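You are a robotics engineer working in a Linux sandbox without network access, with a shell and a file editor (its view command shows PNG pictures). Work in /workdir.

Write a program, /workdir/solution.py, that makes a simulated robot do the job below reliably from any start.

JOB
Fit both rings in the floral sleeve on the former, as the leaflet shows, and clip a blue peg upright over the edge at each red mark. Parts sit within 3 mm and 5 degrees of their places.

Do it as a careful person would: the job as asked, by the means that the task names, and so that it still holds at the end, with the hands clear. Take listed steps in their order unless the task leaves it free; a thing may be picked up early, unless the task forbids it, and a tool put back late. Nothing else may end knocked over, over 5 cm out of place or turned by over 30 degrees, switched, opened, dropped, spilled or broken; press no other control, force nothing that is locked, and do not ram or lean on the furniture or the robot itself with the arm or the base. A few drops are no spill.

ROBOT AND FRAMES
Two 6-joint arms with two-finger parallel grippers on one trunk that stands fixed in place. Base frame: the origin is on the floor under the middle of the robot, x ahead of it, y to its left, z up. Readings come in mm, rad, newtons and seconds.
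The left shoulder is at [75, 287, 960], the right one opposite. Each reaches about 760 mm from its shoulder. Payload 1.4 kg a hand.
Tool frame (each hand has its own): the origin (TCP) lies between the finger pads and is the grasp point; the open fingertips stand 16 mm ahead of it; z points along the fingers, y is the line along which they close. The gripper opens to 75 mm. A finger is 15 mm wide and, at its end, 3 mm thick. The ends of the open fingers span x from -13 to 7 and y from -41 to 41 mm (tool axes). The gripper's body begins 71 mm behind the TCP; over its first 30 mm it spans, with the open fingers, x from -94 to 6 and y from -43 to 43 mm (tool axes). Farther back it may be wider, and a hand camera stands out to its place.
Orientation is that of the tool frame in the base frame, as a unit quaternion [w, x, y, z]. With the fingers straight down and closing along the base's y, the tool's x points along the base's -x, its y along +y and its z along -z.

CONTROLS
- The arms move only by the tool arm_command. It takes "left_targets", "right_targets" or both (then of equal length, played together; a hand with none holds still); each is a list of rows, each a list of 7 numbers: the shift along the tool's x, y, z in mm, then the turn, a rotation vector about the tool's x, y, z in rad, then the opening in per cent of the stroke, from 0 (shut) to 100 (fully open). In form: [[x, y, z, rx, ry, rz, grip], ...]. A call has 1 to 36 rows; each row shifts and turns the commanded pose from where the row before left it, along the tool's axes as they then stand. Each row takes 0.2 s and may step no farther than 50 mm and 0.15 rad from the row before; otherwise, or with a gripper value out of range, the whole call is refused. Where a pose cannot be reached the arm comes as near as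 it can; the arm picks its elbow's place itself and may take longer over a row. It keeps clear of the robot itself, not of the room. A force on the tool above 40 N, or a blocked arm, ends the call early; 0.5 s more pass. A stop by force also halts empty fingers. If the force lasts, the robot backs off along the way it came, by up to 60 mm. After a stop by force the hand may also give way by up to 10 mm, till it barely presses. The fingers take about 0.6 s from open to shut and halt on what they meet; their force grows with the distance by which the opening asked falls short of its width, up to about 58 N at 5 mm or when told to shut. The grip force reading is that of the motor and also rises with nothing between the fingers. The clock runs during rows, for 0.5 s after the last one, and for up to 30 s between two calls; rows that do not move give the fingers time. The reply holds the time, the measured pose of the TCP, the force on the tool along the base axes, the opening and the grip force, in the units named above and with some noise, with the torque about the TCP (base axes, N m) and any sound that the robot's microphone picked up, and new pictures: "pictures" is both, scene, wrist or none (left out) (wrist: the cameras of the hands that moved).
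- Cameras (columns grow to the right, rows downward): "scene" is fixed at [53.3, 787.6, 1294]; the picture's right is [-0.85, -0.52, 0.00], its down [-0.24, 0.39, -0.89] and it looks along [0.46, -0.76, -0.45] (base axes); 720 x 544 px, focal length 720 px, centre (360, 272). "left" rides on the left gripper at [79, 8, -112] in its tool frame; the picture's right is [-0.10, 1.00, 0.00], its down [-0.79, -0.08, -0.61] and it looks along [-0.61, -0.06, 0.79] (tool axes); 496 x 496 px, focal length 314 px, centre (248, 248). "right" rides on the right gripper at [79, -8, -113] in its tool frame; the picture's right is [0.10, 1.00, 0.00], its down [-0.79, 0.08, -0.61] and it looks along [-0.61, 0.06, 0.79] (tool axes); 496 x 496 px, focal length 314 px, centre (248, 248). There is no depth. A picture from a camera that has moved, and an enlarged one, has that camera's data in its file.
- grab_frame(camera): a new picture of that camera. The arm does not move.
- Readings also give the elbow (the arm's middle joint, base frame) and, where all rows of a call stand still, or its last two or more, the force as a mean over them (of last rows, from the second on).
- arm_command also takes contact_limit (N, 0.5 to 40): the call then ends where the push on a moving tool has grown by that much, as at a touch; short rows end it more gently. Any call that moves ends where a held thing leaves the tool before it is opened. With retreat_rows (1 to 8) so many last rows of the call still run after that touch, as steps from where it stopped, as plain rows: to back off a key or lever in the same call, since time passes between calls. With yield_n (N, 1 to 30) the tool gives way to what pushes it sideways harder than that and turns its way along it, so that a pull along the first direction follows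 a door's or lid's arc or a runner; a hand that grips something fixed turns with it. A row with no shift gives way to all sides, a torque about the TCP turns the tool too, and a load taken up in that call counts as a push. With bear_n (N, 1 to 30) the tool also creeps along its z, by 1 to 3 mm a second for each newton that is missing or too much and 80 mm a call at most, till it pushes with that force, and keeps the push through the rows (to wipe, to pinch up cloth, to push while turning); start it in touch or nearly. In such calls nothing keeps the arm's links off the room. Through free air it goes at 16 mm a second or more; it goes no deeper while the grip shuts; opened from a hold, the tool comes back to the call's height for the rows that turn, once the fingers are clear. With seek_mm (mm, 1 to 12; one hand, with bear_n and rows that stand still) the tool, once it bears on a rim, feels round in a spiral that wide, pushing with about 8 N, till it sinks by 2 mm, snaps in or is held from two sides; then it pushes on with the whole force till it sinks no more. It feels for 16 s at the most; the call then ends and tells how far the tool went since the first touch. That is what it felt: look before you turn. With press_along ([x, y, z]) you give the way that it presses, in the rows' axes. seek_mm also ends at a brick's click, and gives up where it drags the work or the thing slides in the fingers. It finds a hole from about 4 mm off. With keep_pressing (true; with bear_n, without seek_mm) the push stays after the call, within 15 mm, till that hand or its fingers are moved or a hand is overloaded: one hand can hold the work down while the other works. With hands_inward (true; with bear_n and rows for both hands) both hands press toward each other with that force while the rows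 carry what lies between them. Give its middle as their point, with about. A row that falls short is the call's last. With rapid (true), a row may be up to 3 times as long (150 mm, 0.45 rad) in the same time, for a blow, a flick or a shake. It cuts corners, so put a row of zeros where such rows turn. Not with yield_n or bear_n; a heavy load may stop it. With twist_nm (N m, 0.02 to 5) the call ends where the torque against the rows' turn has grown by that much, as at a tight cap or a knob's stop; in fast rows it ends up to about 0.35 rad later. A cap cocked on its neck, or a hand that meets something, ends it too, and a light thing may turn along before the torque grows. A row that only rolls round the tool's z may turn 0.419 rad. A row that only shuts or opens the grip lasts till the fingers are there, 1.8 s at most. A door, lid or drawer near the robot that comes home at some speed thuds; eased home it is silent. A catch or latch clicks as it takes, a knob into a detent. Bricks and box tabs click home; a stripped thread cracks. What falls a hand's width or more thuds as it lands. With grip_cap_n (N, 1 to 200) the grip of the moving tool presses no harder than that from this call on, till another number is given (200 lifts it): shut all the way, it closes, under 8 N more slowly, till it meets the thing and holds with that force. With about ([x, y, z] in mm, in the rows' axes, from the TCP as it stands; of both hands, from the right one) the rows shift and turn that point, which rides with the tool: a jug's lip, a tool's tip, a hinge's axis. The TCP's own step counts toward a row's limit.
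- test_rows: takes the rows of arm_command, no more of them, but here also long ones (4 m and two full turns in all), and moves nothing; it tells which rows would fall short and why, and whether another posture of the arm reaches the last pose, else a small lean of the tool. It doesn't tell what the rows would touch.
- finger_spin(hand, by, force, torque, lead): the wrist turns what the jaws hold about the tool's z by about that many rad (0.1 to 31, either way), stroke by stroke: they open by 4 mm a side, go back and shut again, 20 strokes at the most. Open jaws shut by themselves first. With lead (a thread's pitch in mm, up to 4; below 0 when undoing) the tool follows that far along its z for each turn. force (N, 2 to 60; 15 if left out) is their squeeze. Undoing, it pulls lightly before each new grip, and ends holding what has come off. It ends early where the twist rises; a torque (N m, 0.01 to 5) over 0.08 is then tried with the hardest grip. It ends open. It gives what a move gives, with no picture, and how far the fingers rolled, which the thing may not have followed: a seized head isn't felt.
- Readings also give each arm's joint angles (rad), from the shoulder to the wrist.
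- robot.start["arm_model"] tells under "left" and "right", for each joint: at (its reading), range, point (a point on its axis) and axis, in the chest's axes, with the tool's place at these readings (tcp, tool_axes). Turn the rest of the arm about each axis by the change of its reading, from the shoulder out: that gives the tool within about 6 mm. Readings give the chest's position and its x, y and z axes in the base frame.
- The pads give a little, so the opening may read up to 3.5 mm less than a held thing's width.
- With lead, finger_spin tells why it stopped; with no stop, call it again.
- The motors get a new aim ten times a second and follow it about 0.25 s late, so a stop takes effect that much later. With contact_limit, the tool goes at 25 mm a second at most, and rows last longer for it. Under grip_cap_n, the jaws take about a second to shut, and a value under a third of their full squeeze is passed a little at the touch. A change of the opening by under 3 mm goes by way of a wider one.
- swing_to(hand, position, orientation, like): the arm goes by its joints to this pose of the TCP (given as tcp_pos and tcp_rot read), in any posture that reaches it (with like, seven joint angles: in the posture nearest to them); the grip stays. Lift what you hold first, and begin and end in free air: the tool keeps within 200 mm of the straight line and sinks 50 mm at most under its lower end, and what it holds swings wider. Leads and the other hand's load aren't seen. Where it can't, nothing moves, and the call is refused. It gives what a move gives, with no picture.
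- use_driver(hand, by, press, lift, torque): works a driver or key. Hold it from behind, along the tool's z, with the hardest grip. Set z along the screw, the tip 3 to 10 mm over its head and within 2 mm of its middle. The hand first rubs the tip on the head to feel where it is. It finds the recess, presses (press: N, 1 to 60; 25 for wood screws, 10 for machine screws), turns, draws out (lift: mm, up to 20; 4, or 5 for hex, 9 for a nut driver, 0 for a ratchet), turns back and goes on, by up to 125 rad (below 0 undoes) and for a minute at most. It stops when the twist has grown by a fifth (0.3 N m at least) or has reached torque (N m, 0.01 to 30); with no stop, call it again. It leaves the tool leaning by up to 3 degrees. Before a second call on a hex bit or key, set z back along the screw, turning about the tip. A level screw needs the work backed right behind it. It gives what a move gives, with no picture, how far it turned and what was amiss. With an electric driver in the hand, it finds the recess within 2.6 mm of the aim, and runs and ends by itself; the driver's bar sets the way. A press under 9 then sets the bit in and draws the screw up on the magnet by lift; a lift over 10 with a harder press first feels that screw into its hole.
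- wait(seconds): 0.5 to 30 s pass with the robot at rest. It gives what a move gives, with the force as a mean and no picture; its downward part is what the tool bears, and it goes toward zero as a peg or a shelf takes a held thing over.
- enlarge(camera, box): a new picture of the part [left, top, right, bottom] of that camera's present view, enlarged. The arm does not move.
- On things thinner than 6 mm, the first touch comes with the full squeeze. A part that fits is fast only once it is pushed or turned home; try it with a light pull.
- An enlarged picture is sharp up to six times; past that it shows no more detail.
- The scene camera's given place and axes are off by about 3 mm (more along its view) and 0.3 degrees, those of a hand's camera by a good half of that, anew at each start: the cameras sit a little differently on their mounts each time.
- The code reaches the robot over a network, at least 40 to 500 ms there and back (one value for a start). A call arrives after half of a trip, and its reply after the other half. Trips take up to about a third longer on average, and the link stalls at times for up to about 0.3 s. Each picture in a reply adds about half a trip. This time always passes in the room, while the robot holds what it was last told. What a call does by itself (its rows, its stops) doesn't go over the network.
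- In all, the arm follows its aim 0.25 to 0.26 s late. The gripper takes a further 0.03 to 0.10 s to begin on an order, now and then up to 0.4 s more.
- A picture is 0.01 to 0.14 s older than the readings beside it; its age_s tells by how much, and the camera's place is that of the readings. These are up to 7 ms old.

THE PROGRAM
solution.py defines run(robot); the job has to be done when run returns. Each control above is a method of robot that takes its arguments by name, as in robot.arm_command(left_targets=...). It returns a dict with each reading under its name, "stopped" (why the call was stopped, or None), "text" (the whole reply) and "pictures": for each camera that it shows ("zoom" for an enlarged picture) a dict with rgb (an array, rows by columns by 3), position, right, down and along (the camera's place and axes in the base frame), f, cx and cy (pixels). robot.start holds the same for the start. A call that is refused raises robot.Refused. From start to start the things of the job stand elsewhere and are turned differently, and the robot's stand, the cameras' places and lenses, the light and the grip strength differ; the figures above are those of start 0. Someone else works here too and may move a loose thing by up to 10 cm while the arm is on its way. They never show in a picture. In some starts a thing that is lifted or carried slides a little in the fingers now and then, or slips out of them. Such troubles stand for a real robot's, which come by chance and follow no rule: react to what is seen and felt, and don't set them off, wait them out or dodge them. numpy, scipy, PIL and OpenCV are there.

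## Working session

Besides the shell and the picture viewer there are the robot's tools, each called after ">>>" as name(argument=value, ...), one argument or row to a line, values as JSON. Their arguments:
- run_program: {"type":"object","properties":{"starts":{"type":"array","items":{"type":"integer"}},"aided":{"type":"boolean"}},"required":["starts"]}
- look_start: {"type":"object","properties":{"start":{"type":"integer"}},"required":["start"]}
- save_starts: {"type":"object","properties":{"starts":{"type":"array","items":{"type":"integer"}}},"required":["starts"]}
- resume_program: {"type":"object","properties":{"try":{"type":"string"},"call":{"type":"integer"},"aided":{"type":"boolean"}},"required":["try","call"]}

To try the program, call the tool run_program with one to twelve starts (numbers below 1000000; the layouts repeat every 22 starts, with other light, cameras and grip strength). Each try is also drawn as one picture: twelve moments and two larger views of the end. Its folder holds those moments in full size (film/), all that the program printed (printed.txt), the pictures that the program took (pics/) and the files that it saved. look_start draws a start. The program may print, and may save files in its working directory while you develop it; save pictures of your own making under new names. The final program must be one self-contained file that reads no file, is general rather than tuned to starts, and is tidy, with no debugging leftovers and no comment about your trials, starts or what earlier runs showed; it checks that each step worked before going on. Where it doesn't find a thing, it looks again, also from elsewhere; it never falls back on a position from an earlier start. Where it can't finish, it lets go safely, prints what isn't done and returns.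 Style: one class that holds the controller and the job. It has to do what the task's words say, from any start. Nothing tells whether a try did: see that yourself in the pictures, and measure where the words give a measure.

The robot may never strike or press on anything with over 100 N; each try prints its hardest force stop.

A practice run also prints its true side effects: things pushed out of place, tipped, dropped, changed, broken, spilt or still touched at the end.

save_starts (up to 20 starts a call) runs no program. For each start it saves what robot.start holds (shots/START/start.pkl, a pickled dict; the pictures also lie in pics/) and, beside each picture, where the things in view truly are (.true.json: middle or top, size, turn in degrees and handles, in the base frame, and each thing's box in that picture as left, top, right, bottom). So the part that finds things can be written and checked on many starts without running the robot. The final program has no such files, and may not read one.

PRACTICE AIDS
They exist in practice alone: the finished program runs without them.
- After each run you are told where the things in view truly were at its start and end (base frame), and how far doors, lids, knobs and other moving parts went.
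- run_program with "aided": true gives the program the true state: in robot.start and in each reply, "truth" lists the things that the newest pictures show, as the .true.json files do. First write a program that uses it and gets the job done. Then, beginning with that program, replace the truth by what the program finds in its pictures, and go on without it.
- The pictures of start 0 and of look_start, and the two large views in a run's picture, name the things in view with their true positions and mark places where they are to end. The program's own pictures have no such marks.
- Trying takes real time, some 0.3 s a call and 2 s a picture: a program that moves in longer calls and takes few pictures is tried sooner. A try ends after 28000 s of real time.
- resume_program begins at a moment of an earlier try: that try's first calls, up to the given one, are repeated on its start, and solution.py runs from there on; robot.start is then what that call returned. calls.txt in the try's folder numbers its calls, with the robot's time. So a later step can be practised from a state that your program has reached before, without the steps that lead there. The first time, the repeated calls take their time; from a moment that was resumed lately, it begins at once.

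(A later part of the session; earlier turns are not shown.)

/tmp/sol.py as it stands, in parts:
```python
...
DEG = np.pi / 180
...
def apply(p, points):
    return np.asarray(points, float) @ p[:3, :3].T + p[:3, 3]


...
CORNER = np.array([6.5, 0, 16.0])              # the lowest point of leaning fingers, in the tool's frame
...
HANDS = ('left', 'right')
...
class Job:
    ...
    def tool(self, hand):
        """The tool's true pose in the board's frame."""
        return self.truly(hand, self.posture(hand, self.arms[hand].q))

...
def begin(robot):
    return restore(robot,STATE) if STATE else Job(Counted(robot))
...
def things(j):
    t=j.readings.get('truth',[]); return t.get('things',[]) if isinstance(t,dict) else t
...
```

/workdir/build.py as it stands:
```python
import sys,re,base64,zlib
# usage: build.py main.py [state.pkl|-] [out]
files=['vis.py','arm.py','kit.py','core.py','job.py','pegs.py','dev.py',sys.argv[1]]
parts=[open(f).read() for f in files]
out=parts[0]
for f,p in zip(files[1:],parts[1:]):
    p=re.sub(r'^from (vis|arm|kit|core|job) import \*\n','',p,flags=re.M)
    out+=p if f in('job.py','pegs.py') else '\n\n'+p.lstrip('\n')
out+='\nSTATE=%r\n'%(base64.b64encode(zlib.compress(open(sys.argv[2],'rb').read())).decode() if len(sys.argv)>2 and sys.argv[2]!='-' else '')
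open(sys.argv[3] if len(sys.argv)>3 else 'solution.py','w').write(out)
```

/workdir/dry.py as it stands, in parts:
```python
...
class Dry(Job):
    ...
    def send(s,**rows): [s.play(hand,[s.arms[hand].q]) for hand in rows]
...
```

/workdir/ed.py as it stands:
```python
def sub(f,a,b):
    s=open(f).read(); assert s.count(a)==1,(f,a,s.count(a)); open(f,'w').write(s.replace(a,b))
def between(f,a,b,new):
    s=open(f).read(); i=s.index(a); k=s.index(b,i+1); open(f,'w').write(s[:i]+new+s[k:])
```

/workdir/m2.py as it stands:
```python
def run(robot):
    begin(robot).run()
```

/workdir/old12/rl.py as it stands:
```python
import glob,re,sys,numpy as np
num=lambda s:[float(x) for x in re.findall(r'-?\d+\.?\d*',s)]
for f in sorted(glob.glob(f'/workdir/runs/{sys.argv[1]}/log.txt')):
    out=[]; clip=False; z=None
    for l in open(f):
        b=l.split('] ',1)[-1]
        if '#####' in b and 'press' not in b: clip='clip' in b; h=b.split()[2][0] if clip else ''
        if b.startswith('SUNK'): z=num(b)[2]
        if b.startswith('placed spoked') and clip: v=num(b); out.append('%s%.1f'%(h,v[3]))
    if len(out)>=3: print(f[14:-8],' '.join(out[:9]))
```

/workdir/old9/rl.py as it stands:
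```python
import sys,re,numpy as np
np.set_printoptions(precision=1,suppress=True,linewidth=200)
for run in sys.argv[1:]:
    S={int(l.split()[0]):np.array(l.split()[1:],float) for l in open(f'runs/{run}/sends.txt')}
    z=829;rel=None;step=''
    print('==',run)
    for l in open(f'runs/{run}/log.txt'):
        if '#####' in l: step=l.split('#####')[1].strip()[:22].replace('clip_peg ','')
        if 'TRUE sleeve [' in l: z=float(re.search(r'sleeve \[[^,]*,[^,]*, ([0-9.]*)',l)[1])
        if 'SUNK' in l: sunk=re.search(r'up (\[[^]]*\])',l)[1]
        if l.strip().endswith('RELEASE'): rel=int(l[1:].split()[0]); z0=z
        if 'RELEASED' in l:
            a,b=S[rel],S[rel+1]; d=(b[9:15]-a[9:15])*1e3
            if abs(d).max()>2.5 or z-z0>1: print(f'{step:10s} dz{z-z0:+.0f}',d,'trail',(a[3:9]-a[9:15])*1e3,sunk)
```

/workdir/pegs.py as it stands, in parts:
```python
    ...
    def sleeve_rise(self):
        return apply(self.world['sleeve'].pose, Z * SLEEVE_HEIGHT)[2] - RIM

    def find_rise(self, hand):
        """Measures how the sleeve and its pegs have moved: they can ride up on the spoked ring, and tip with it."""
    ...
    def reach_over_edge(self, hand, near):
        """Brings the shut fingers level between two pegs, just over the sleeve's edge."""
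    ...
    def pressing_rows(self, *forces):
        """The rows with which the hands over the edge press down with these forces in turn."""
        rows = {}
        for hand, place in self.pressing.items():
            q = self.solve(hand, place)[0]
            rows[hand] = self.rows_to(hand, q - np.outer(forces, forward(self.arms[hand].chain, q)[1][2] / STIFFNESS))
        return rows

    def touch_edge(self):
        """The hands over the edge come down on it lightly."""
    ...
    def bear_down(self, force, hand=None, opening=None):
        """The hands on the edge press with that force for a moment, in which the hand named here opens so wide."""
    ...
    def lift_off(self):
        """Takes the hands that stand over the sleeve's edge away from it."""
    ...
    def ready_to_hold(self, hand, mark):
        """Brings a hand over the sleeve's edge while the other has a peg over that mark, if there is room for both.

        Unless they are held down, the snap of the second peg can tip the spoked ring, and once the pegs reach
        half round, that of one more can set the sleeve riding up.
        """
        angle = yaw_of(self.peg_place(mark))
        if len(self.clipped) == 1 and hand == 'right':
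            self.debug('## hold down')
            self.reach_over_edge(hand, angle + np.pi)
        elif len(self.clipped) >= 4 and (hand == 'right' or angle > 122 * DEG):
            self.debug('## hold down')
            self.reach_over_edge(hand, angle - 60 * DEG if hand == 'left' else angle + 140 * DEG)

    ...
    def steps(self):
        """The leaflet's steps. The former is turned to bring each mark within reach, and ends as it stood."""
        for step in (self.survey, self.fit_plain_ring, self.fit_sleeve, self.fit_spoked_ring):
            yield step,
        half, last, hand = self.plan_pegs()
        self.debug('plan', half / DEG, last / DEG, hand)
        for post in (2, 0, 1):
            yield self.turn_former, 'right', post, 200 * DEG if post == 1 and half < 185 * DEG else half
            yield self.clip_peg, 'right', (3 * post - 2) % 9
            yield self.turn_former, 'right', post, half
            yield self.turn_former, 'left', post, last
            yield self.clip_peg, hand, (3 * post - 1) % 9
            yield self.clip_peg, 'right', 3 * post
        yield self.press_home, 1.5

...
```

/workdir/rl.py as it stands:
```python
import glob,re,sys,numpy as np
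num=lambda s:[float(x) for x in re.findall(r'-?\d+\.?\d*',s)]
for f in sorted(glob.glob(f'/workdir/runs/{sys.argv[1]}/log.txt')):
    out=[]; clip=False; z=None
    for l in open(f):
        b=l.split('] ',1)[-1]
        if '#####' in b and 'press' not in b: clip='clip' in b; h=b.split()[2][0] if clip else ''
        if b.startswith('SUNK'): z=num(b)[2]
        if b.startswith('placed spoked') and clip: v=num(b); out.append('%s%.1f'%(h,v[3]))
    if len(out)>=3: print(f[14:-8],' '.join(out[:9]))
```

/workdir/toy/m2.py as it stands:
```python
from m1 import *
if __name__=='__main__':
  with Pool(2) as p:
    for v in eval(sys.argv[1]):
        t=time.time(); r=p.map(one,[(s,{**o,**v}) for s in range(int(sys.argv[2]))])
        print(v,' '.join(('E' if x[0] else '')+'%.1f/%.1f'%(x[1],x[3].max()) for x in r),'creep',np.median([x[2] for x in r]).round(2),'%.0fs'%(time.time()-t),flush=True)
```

```bash
cd /workdir; python3 rl.py '051*'; python3 tm.py '051_start32' | cut -c1-200;  python3 tm.py '051_start28' | cut -c1-200; python3 tm.py '051*' | grep -E "^==|end" | paste - - | cut -c1-120; grep -c TROUBLE runs/051*/log.txt
```

```text
051_start26 r0.3 l0.3 r0.2 r0.3 l0.2 r0.1 r0.3 l0.6 r0.2
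051_start28 r0.5 l0.3 r0.1 r0.3 l0.3 r0.2 r0.5 l0.9 r0.5
051_start29 r0.4 l0.3 r0.1 r0.2 l0.4 r0.2 r0.4 l0.8 r0.3
051_start32 r0.4 r0.5 l0.4 r0.1 r0.3 l0.2 r0.4 r0.3 r0.2
051_start33 r0.2 l0.3 r0.2 r0.3 l0.3 r0.2 r0.3 l0.8 r0.1
051_start34 r0.4 l0.3 r0.1 r0.3 r0.1 l0.2 l0.2 r0.3 r0.3
051_start37 r0.3 l0.1 r0.1 r0.2 r0.3 l0.3 r0.2 r0.4 l0.7
051_start46 r0.6 l0.3 r0.2 r0.2 l0.3 r0.2 r0.3 l0.6 r0.2
== 051_start32
  206 t221 s+0(+0.8) -3.5   .    .    .    .    .    .    .    .  peg4[-0.5 -0.3 -0.2|-1 -0] turn +1.2 +1.2 +0.1 TROUBLE the spoked ring has left its seat -1.4 +0.5
  251 t286 s+0(-0.0) -2.5 -1.5   .    .    .    .    .    .    .  peg5[-0.2 +0.1 +0.5|-0 +0] turn hold +0.5
  288 t334 s+0(+0.2) -2.5 -2.5 -1.5   .    .    .    .    .    .  peg6[-0.2 -0.9 +0.5|-1 -0] +1.1 +0.5
  331 t387 s+0(+1.2) -1.5 -1.5 +5.5 -1.5   .    .    .    .    .  peg7[-0.0 +0.5 -0.3|-0 +0] turn -1.9 -0.4
  380 t458 s+1(+0.9) -1.5 -1.5 +5.5 -1.5 -2.5   .    .    .    .  peg8[+0.6 -1.1 -1.1|+0 +1] turn hold +2.6 -0.4
  415 t513 s+1(+1.1) -1.5 -1.5 +5.5 -0.5 -2.5 -1.5   .    .    .  peg0[+0.2 +0.2 +0.5|-1 +1] hold +0.4
  475 t606 s+1(+1.6) -0.5 -0.5 +5.5 -0.5 -1.5 -0.5 +0.5   .    .  peg1[-0.1 -0.2 +2.3|-1 +1] turn hold +0.7 PRESS
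  504 t646 s+1(+1.4) +0.5 -0.5 +5.5 -0.5 -1.5 -0.5 -0.5   .    .  peg1[+0.3 +0.2 +0.9|-2 +1] hold +0.7
  560 t727 s+2(+1.5) +1.5 -0.5 +5.5 +0.5 -0.5 +0.5 +0.5 -0.5   .  peg2[-0.1 -0.9 +0.2|-0 +1] turn turn hold -0.1
  597 t786 s+2(+2.0) +1.5 +0.5 +6.5 +0.5 -0.5 +0.5 +0.5 -0.5 +0.5 peg3[+0.4 -0.4 +0.9|-2 +0] hold +0.6 +0.5
       end s+1(+0.9) +1.5 +0.5 +5.5 +0.5 -0.5 +1.5 +0.5 -0.5 +0.5  PRESS
== 051_start28
  158 t240 s+0(+0.1) -2.5   .    .    .    .    .    .    .    .  peg4[+0.1 -0.2 +0.5|-0 -0] turn +0.5
  200 t320 s+0(-0.2) -2.5 -3.5   .    .    .    .    .    .    .  peg5[+0.1 +0.4 -1.1|-1 +0] turn hold -0.6
  228 t371 s+0(+0.7) -2.5 -3.5 -2.5   .    .    .    .    .    .  peg6[-0.3 -0.3 +0.1|-0 -0] +0.5
  261 t428 s+0(+0.7) -2.5 -3.5 -1.5 -2.5   .    .    .    .    .  peg7[-0.1 -0.8 -0.9|-0 +0] turn -0.7
  304 t509 s+1(+0.0) -1.5 -3.5 -1.5 -2.5 -1.5   .    .    .    .  peg8[+0.1 +1.5 -0.4|+1 +1] turn hold +1.0
  334 t572 s+1(+0.9) -1.5 -3.5 -1.5 -1.5 -2.5 -1.5   .    .    .  peg0[+0.0 +0.7 +1.1|-1 +0] hold +0.6
  375 t648 s+1(+1.6)   .  -1.5 -0.5 -1.5 -1.5 -0.5 -0.5   .    .  peg1[+0.4 -0.4 +1.2|-0 +1] turn hold +1.1
  445 t774 s+2(+0.7) -0.5 -1.5 -0.5 -0.5 +0.5 +1.5 +2.5 +0.5   .  peg2[+0.8 +0.3 +1.7|-1 +0] turn turn hold +3.8 +1.7 -1.9 -0.8
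  483 t849 s+3(-0.1) +1.5 +0.5   .  -0.5 -0.5 +0.5 +1.5 -0.5 -0.5 peg3[+0.1 +0.9 +0.2|-1 -0] hold +0.2 -0.9
       end s+3(-0.1) +1.5 +0.5 +1.5 -0.5 -0.5 +0.5 +1.5 -0.5 -0.5 
== 051_start26	       end s+2(+2.3) +1.5 -1.5 +0.5 +0.5 +0.5 +1.5 +1.5 +0.5 -0.5  PRESS PRESS
== 051_start28	       end s+3(-0.1) +1.5 +0.5 +1.5 -0.5 -0.5 +0.5 +1.5 -0.5 -0.5 
== 051_start29	       end s+2(+2.3) -0.5 -0.5 -1.5 -0.5 -0.5 -1.5 -0.5 +0.5 -0.5  PRESS PRESS
== 051_start32	       end s+1(+0.9) +1.5 +0.5 +5.5 +0.5 -0.5 +1.5 +0.5 -0.5 +0.5  PRESS
== 051_start33	       end s+2(+0.9) -0.5 -0.5 -0.5 +0.5 -0.5 +0.5 -0.5 +0.5 -0.5 
== 051_start34	       end s+2(+2.0) +0.5 +0.5 +1.5 +0.5 -0.5 +0.5 -0.5 +1.5 -1.5  PRESS
== 051_start37	       end s+1(+0.5) -0.5 +0.5 -0.5 -1.5 -1.5 -0.5 +0.5 +1.5 -1.5  PRESS
== 051_start46	       end s+2(+1.9) +0.5 -0.5 -0.5 -0.5 -2.5 +1.5 -0.5 +0.5 -0.5  PRESS
runs/051_start26/log.txt:1
runs/051_start28/log.txt:0
runs/051_start29/log.txt:0
runs/051_start32/log.txt:1
runs/051_start33/log.txt:0
runs/051_start34/log.txt:0
runs/051_start37/log.txt:0
runs/051_start46/log.txt:0
```

```bash
cd /workdir && awk -F'[][ ]' '$2>=288 && $2<=331' runs/051_start32/log.txt | grep -E "TRUE|LEVERS|####|turn|HEARD|grip|settled|SUNK" | cut -c1-170 | head -50; grep -B14 "TROUBLE" runs/051_start32/log.txt | cut -c1-200
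```

```text
[288 t334] ##### turn_former right 0 2.79
[288 t334] turn right 0 -120.71 160.0 42.0
[293 t340]    settled 2 [ 0.2 -0.7 -0.4] [-0.1 -0.1 -0.1]
[294 t342] SUNK right ahead,side,up [-0.6  0.9 -0.3] [ 2.2 -2.1 -0. ] spare 150 trail [ -0. -13.   4.  -8.  -0.  -1.]
[296 t344]    settled 2 [-0.2  0.5  0.6] [ 0.2  0.1 -0. ]
[297 t344] TRUE sleeve [535.0, -110.0, 829.0] ring [ 535. -109.  888.] 4:-2.5 5:-1.5 6:-1.5
[297 t345] LEVERS 4:10.3 5:9.8 6:10.3 | run attempt turn_former set_grip
[297 t345] grip 17.6 60.1
[298 t345] TRUE sleeve [532.0, -110.0, 829.0] ring [ 533. -109.  888.] 2:-2.5 3:-1.5 4:-1.5
[298 t349] LEVERS 4:10.3 5:9.7 6:10.2 | attempt turn_former follow play
[301 t351] turned former [-1.02  1.28  0.  ] 159.23 159.18
[301 t351] ##### clip_peg right 7
[302 t351] TRUE sleeve [532.0, -110.0, 829.0] ring [ 533. -109.  888.] 4:-2.5 5:-1.5 6:-1.5
[307 t360]    settled 2 [-0.4 -0.4  0. ] [-0.  -0.2 -0. ]
[308 t360] HEARD thud lift_peg rise follow play send
[308 t362] grip 6.2 59.8
[309 t362] TRUE sleeve [532.0, -110.0, 829.0] ring [ 533. -109.  888.] 4:-2.5 5:-1.5 6:-1.5 7:+32.5
[309 t367] LEVERS 4:10.2 5:9.7 6:10.2 | bring_peg travel follow play
[313 t368] TRUE sleeve [532.0, -110.0, 829.0] ring [ 533. -109.  888.] 4:-2.5 5:-1.5 6:-1.5 7:+22.5
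[314 t370] TRUE sleeve [532.0, -110.0, 829.0] ring [ 533. -109.  888.] 4:-2.5 5:-1.5 6:-1.5 7:+16.5
[315 t371] TRUE sleeve [532.0, -110.0, 829.0] ring [ 533. -109.  888.] 4:-2.5 5:-1.5 6:-1.5 7:+23.5
[315 t372]    settled 2 [ 0.  -0.3 -1.8] [ 0.   0.  -0.1]
[319 t373] TRUE sleeve [532.0, -109.0, 829.0] ring [ 533. -109.  888.] 4:-2.5 5:-1.5 6:-1.5 7:-3.5
[319 t376] LEVERS 4:10.2 5:9.7 6:10.1 | seat_peg sink follow play
[319 t376] SUNK right ahead,side,up [ 0.4 -0.9 -1.9] [-0.1 -0.2  0.1] spare 63 trail [ -1. -16.   4.  -6.  -2.   0.]
[320 t376] TRUE sleeve [532.0, -110.0, 829.0] ring [ 533. -109.  888.] 4:-2.5 5:-1.5 6:-1.5 7:+24.5
[320 t378] LEVERS 4:10.2 5:9.6 6:10.2 | seat_peg rise follow play
[321 t378] TRUE sleeve [532.0, -110.0, 829.0] ring [ 533. -109.  888.] 4:-2.5 5:-1.5 6:-1.5 7:+16.5
[324 t380] TRUE sleeve [532.0, -110.0, 829.0] ring [ 533. -109.  888.] 4:-2.5 5:-1.5 6:-1.5 7:+21.5
[325 t381] TRUE sleeve [532.0, -110.0, 829.0] ring [ 533. -109.  888.] 4:-2.5 5:-1.5 6:-1.5 7:+19.5
[325 t382]    settled 2 [-0.5  0.9  0.7] [-0.   0.1  0.1]
[326 t382] TRUE sleeve [532.0, -109.0, 829.0] ring [ 533. -109.  888.] 4:-2.5 5:-1.5 6:-1.5 7:-2.5
[326 t384] LEVERS 4:10.2 5:9.6 6:10.1 | seat_peg sink follow play
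[326 t384] SUNK right ahead,side,up [ 0.2 -1.2 -0.4] [ 0.1 -0.1  0.2] spare 62 trail [ 0. -9. -7.  1. -3. -1.]
[327 t384] TRUE sleeve [532.0, -110.0, 829.0] ring [ 533. -109.  888.] 4:-1.5 5:-1.5 6:+5.5 7:-1.5
[327 t385] LEVERS 4:10.6 5:9.6 6:7.8 7:11.1 | clip_peg release_peg let_go set_grip
[331 t387] ##### turn_former right 0 2.79
[331 t387] ##### turn_former left 0 2.09
[169 t185]    settled 0 [-0.7 -0.8  3. ] [-0.5  0.   0.1]
[170 t185] TRUE sleeve [533.0, -108.0, 829.0] ring [ 532. -108.  890.] 4:-3.5
[170 t187] SUNK right ahead,side,up [ 0.2 -0.3  0.1] [0.  0.2 0.3] spare 60 trail [ -1. -13.   4.  -8.  -4.  -0.]
[171 t187] TRUE sleeve [533.0, -109.0, 829.0] ring [ 532. -108.  890.] 4:-3.5
[171 t188] LEVERS 4:9.3 | clip_peg release_peg let_go set_grip
[174 t191]   L49l sc0.65 [0.1 0.6 0.3][0.1 0.  0. ] board:191/0.97 former:315/0.75 0:316/0.84
[174 t191] shade moved [-0.37  0.92  0.84] [ 0.47  0.08 -0.  ] 0.84
[174 t191]   L50l sc0.59 [-0.1  0.4 -0.1][ 0. -0.  0.] board:191/0.96 former:279/0.83 sleeve:270/0.88 spoked:326/0.50 8:54/0.81
[174 t191]   L51l sc0.64 [-0.1  0.7  0.4][0.1 0.  0. ] board:191/0.97 former:273/0.81 sleeve:270/0.88 spoked:275/0.65 8:50/0.82
[174 t191] refit 4 0.81 58 0.78 [ 0.44 -0.8  -2.25]
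[174 t191] refit 4 0.81 53 0.81 [-0.35  0.55  0.5 ]
[175 t191]   L52r sc0.61 [0.2 0.1 0.2][ 0.1 -0.   0. ] board:29/1.00 former:255/0.93 sleeve:138/0.88 spoked:242/0.51 8:89/0.78
[175 t191] RISE 0.88 0.45
[175 t191] placed spoked [ 0.19 -0.11  0.2 ] 0.44 242 0.51
[175 t191] TROUBLE the spoked ring has left its seat
```

```bash
cd /workdir && for r in 29 26 46 34; do echo == $r; sed -n '/press_home 1.5/,$p' runs/051_start$r/log.txt | grep -E "TRUE|RISE|bearing|shade moved|press sleeve" | cut -c1-75; done | head -90; echo == 28; grep -E "shade moved|RISE" runs/051_start28/log.txt | tail -8;  tail -50 runs/051_start28/log.txt | grep -E " L[0-9]" | cut -c1-220
```

```text
== 29
[494 t746] RISE 2.6 0.95
[494 t746] ##### press sleeve
[497 t751] TRUE sleeve [634.0, 41.0, 832.0] ring [635.  40. 889.] 0:-1.5 1:
[501 t758] TRUE sleeve [634.0, 41.0, 832.0] ring [635.  40. 889.] 0:-1.5 1:
[503 t761] TRUE sleeve [634.0, 42.0, 831.0] ring [635.  40. 888.] 0:-1.5 1:
[503 t763] bearing left 3 3 [-1.4  0.9 -1.6] F [-2.3, 0.4, 3.6]
[503 t763] bearing right 3 3 [-1.1 -1.8 -1.8] F [-0.6, -0.7, 2.4]
[504 t763] TRUE sleeve [634.0, 42.0, 831.0] ring [635.  41. 888.] 0:-1.5 1:
[510 t780] shade moved [-0.19  1.82  0.05] [ 0.61 -0.41  0.  ] 0.73
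[511 t780] shade moved [ 0.99  0.69 -2.01] [-0.56 -0.12 -0.  ] 0.68
[511 t780] RISE 2.53 0.8
[511 t780] ##### press sleeve
[521 t796] TRUE sleeve [634.0, 42.0, 831.0] ring [635.  41. 888.] 0:-1.5 1:
[521 t798] bearing left 3 3 [-1.4  0.7 -2. ] F [-0.6, -0.5, 3.4]
[521 t798] bearing right 3 3 [-1.6 -1.9 -2.4] F [-2.1, -0.4, 1.8]
[522 t798] TRUE sleeve [634.0, 42.0, 831.0] ring [635.  41. 888.] 0:-1.5 1:
[528 t815] shade moved [-0.67  1.7   0.17] [ 0.57 -0.   -0.  ] 0.84
[529 t815] shade moved [ 0.17  0.35 -0.76] [-0.22  0.04 -0.  ] 0.79
[529 t815] RISE 2.34 0.72
== 26
[556 t752] RISE 2.31 0.81
[556 t752] ##### press sleeve
[567 t768] TRUE sleeve [634.0, -58.0, 831.0] ring [635. -59. 888.] 0:+1.5 1
[567 t770] bearing left 3 3 [-0.9  0.2 -1.9] F [0.1, 1.1, 3.0]
[567 t770] bearing right 3 3 [-1.1 -2.3  0.1] F [-3.0, -0.1, 2.4]
[568 t770] TRUE sleeve [634.0, -58.0, 831.0] ring [634. -59. 888.] 0:+1.5 1
[569 t775] TRUE sleeve [634.0, -58.0, 831.0] ring [634. -59. 888.] 0:+1.5 1
[574 t786] shade moved [ 0.92 -0.72 -0.78] [ 0.35 -0.01 -0.  ] 0.69
[575 t786] shade moved [ 0.75 -3.14 -0.92] [-1.3  -0.41 -0.  ] 0.68
[575 t786] RISE 2.67 0.65
[575 t786] ##### press sleeve
[587 t803] TRUE sleeve [634.0, -58.0, 831.0] ring [634. -59. 888.] 0:+1.5 1
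[587 t805] bearing left 3 3 [-0.1  1.3 -2. ] F [0.6, 0.5, 3.3]
[587 t805] bearing right 3 3 [-1.2 -1.9 -2.1] F [-1.0, 0.3, 3.1]
[594 t821] shade moved [-0.39  2.12 -0.12] [ 0.68 -0.07 -0.  ] 0.83
[595 t821] shade moved [ 0.1  -2.77 -0.25] [-0.88 -0.2   0.  ] 0.77
[595 t821] RISE 2.28 0.59
== 46
[471 t853] RISE 2.33 0.84
[471 t853] ##### press sleeve
[474 t860] TRUE sleeve [634.0, -9.0, 831.0] ring [635.  -9. 888.] 0:+0.5 1:
[478 t868] TRUE sleeve [634.0, -9.0, 831.0] ring [635.  -9. 888.] 0:+0.5 1:
[482 t874] TRUE sleeve [634.0, -9.0, 831.0] ring [635.  -9. 888.] 0:+0.5 1:
[482 t876] bearing left 3 3 [-0.8  1.2 -1.8] F [-1.5, 0.8, 3.0]
[482 t876] bearing right 3 3 [-0.8 -1.7 -0.6] F [2.6, -0.5, 1.5]
[483 t876] TRUE sleeve [634.0, -8.0, 831.0] ring [635.  -9. 888.] 0:+1.5 1:
[489 t895] shade moved [ 0.41  1.71 -0.2 ] [ 0.68 -0.45  0.  ] 0.81
[490 t895] shade moved [ 0.65  0.38 -0.69] [-0.12 -0.26 -0.  ] 0.75
[490 t895] RISE 1.92 0.72
== 34
[565 t760] RISE 2.28 0.82
[565 t760] ##### press sleeve
[572 t772] TRUE sleeve [684.0, 41.0, 831.0] ring [685.  41. 888.] 0:+0.5 1:
[576 t776] TRUE sleeve [684.0, 42.0, 831.0] ring [685.  41. 888.] 0:+0.5 1:
[576 t778] bearing left 3 3 [-0.8  2.1 -1. ] F [0.1, -0.3, 2.6]
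[576 t778] bearing right 3 3 [-2.7  0.8 -1.8] F [-2.8, 0.0, 1.3]
[577 t778] TRUE sleeve [684.0, 42.0, 831.0] ring [684.  41. 888.] 0:+0.5 1:
[583 t794] shade moved [ 0.6   2.01 -0.31] [ 0.77 -0.63 -0.  ] 0.72
[584 t794] shade moved [ 0.25 -2.83 -0.3 ] [-0.81 -0.4   0.  ] 0.73
[584 t794] RISE 1.96 0.59
== 28
[334 t572] RISE 0.92 0.53
[374 t648] shade moved [-0.11 -0.27  0.59] [-0.29 -0.08  0.  ] 0.88
[375 t648] RISE 1.6 0.6
[444 t774] shade moved [2.3  2.94 2.53] [ 0.66 -0.79  0.  ] 0.69
[445 t774] RISE 0.66 0.92
[482 t849] shade moved [-1.92 -2.35  0.54] [-1.06  1.06 -0.  ] 0.6
[483 t849] RISE -0.05 0.37
[483 t849] RISE -0.05 0.37
[486 t856]   L146l sc0.68 [-0.3  0.1 -0. ][0. 0. 0.] board:171/0.98 former:212/0.85 sleeve:213/0.77 spoked:298/0.83 8:55/0.73 0:38/0.79 7:47/0.77 6:85/0.95 1:31/0.97 5:43/0.86 4:66/0.82 2:51/0.86 3:51/0.90
[487 t856]   L147r sc0.65 [-0.2  0.7 -0.3][-0.  -0.1 -0. ] board:119/0.97 former:190/0.86 sleeve:207/0.88 spoked:276/0.84 8:46/0.83 0:47/0.91 7:46/0.80 6:45/0.76 1:51/0.84 5:22/0.68 4:74/0.74 2:46/0.67 3:34/0.68
```

```bash
cd /workdir && cat > /tmp/e.py <<'EOF'
import sys; sys.path.insert(0,'/workdir')
from ed import *
sub('pegs.py',"elif len(self.clipped) >= 4 and (hand","elif len(self.clipped) >= 3 and (hand")
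sub('pegs.py',"200 * DEG if post == 1 and half < 185 * DEG else half","200 * DEG if self.clipped and half < 185 * DEG else half")
sub('pegs.py',"""        Unless they are held down, the snap of the second peg can tip the spoked ring, and once the pegs reach
        half round, that of one more can set the sleeve riding up.
""","""        Unless the shade is held down, a peg's snap can tip the spoked ring, or set the sleeve or other pegs riding up.
""")
EOF
python3 /tmp/e.py && cat > m3.py <<'EOF'
def run(robot):
    j=begin(robot)
    orig=Job.press_home
    def ph(self,allowed):
        if allowed>2: return orig(self,allowed)
        def rep(tag):
            self.send(**self.pressing_rows(-0.5, 0, 1, 2, 3))
            z={h:round(float((apply(self.tool(h),CORNER)-apply(p,CORNER))[2]),1) for h,p in self.pressing.items()}
            xy={h:(apply(self.tool(h),CORNER)-apply(p,CORNER))[:2].round(1).tolist() for h,p in self.pressing.items()}
            self.send(**self.pressing_rows(1,-1,-2))
            t={x['name']:x['centre'] for x in things(self)}
            print(tag,z,xy,t.get('floral sleeve'),t.get('spoked ring'),[int(x['centre'][2]-900) for x in things(self) if x['name']=='blue peg'])
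        self.reach_over_edge('left', 110 * DEG)
        self.reach_over_edge('right', 280 * DEG)
        rep('before')
        for f in (17,22,27):
            self.touch_edge(); self.bear_down(f); rep(f)
        both=dict(self.pressing)
        for h in ('left','right'):
            self.pressing={h:both[h]}
            self.touch_edge(); self.bear_down(20)
            self.pressing=dict(both); rep(h)
        self.lift_off()
        for hand in HANDS: self.find_rise(hand); print('rise',round(self.sleeve_rise(),1))
    ph.__name__='press_home'
    Job.press_home=ph
    j.run()
EOF
python3 build.py m2.py && timeout 500 python3 dry.py 0135 2>&1 | grep -E "UNREACH|TROUBLE|Done|Not done|^time|plan [0-9]"; python3 build.py m3.py
```

```text
[120] plan 200.0 120.0 left
Done.
time 603.6000000000006 looks 113 calls 216 cpu 8.487647596
[122] plan 200.0 120.0 left
Done.
time 632.8000000000009 looks 115 calls 226 cpu 9.386551729999999
[122] plan 170.0 120.0 left
Done.
time 607.6000000000005 looks 113 calls 218 cpu 8.542659769
[119] plan 160.0 120.0 left
Done.
time 610.9000000000008 looks 113 calls 223 cpu 7.854954863999996
```

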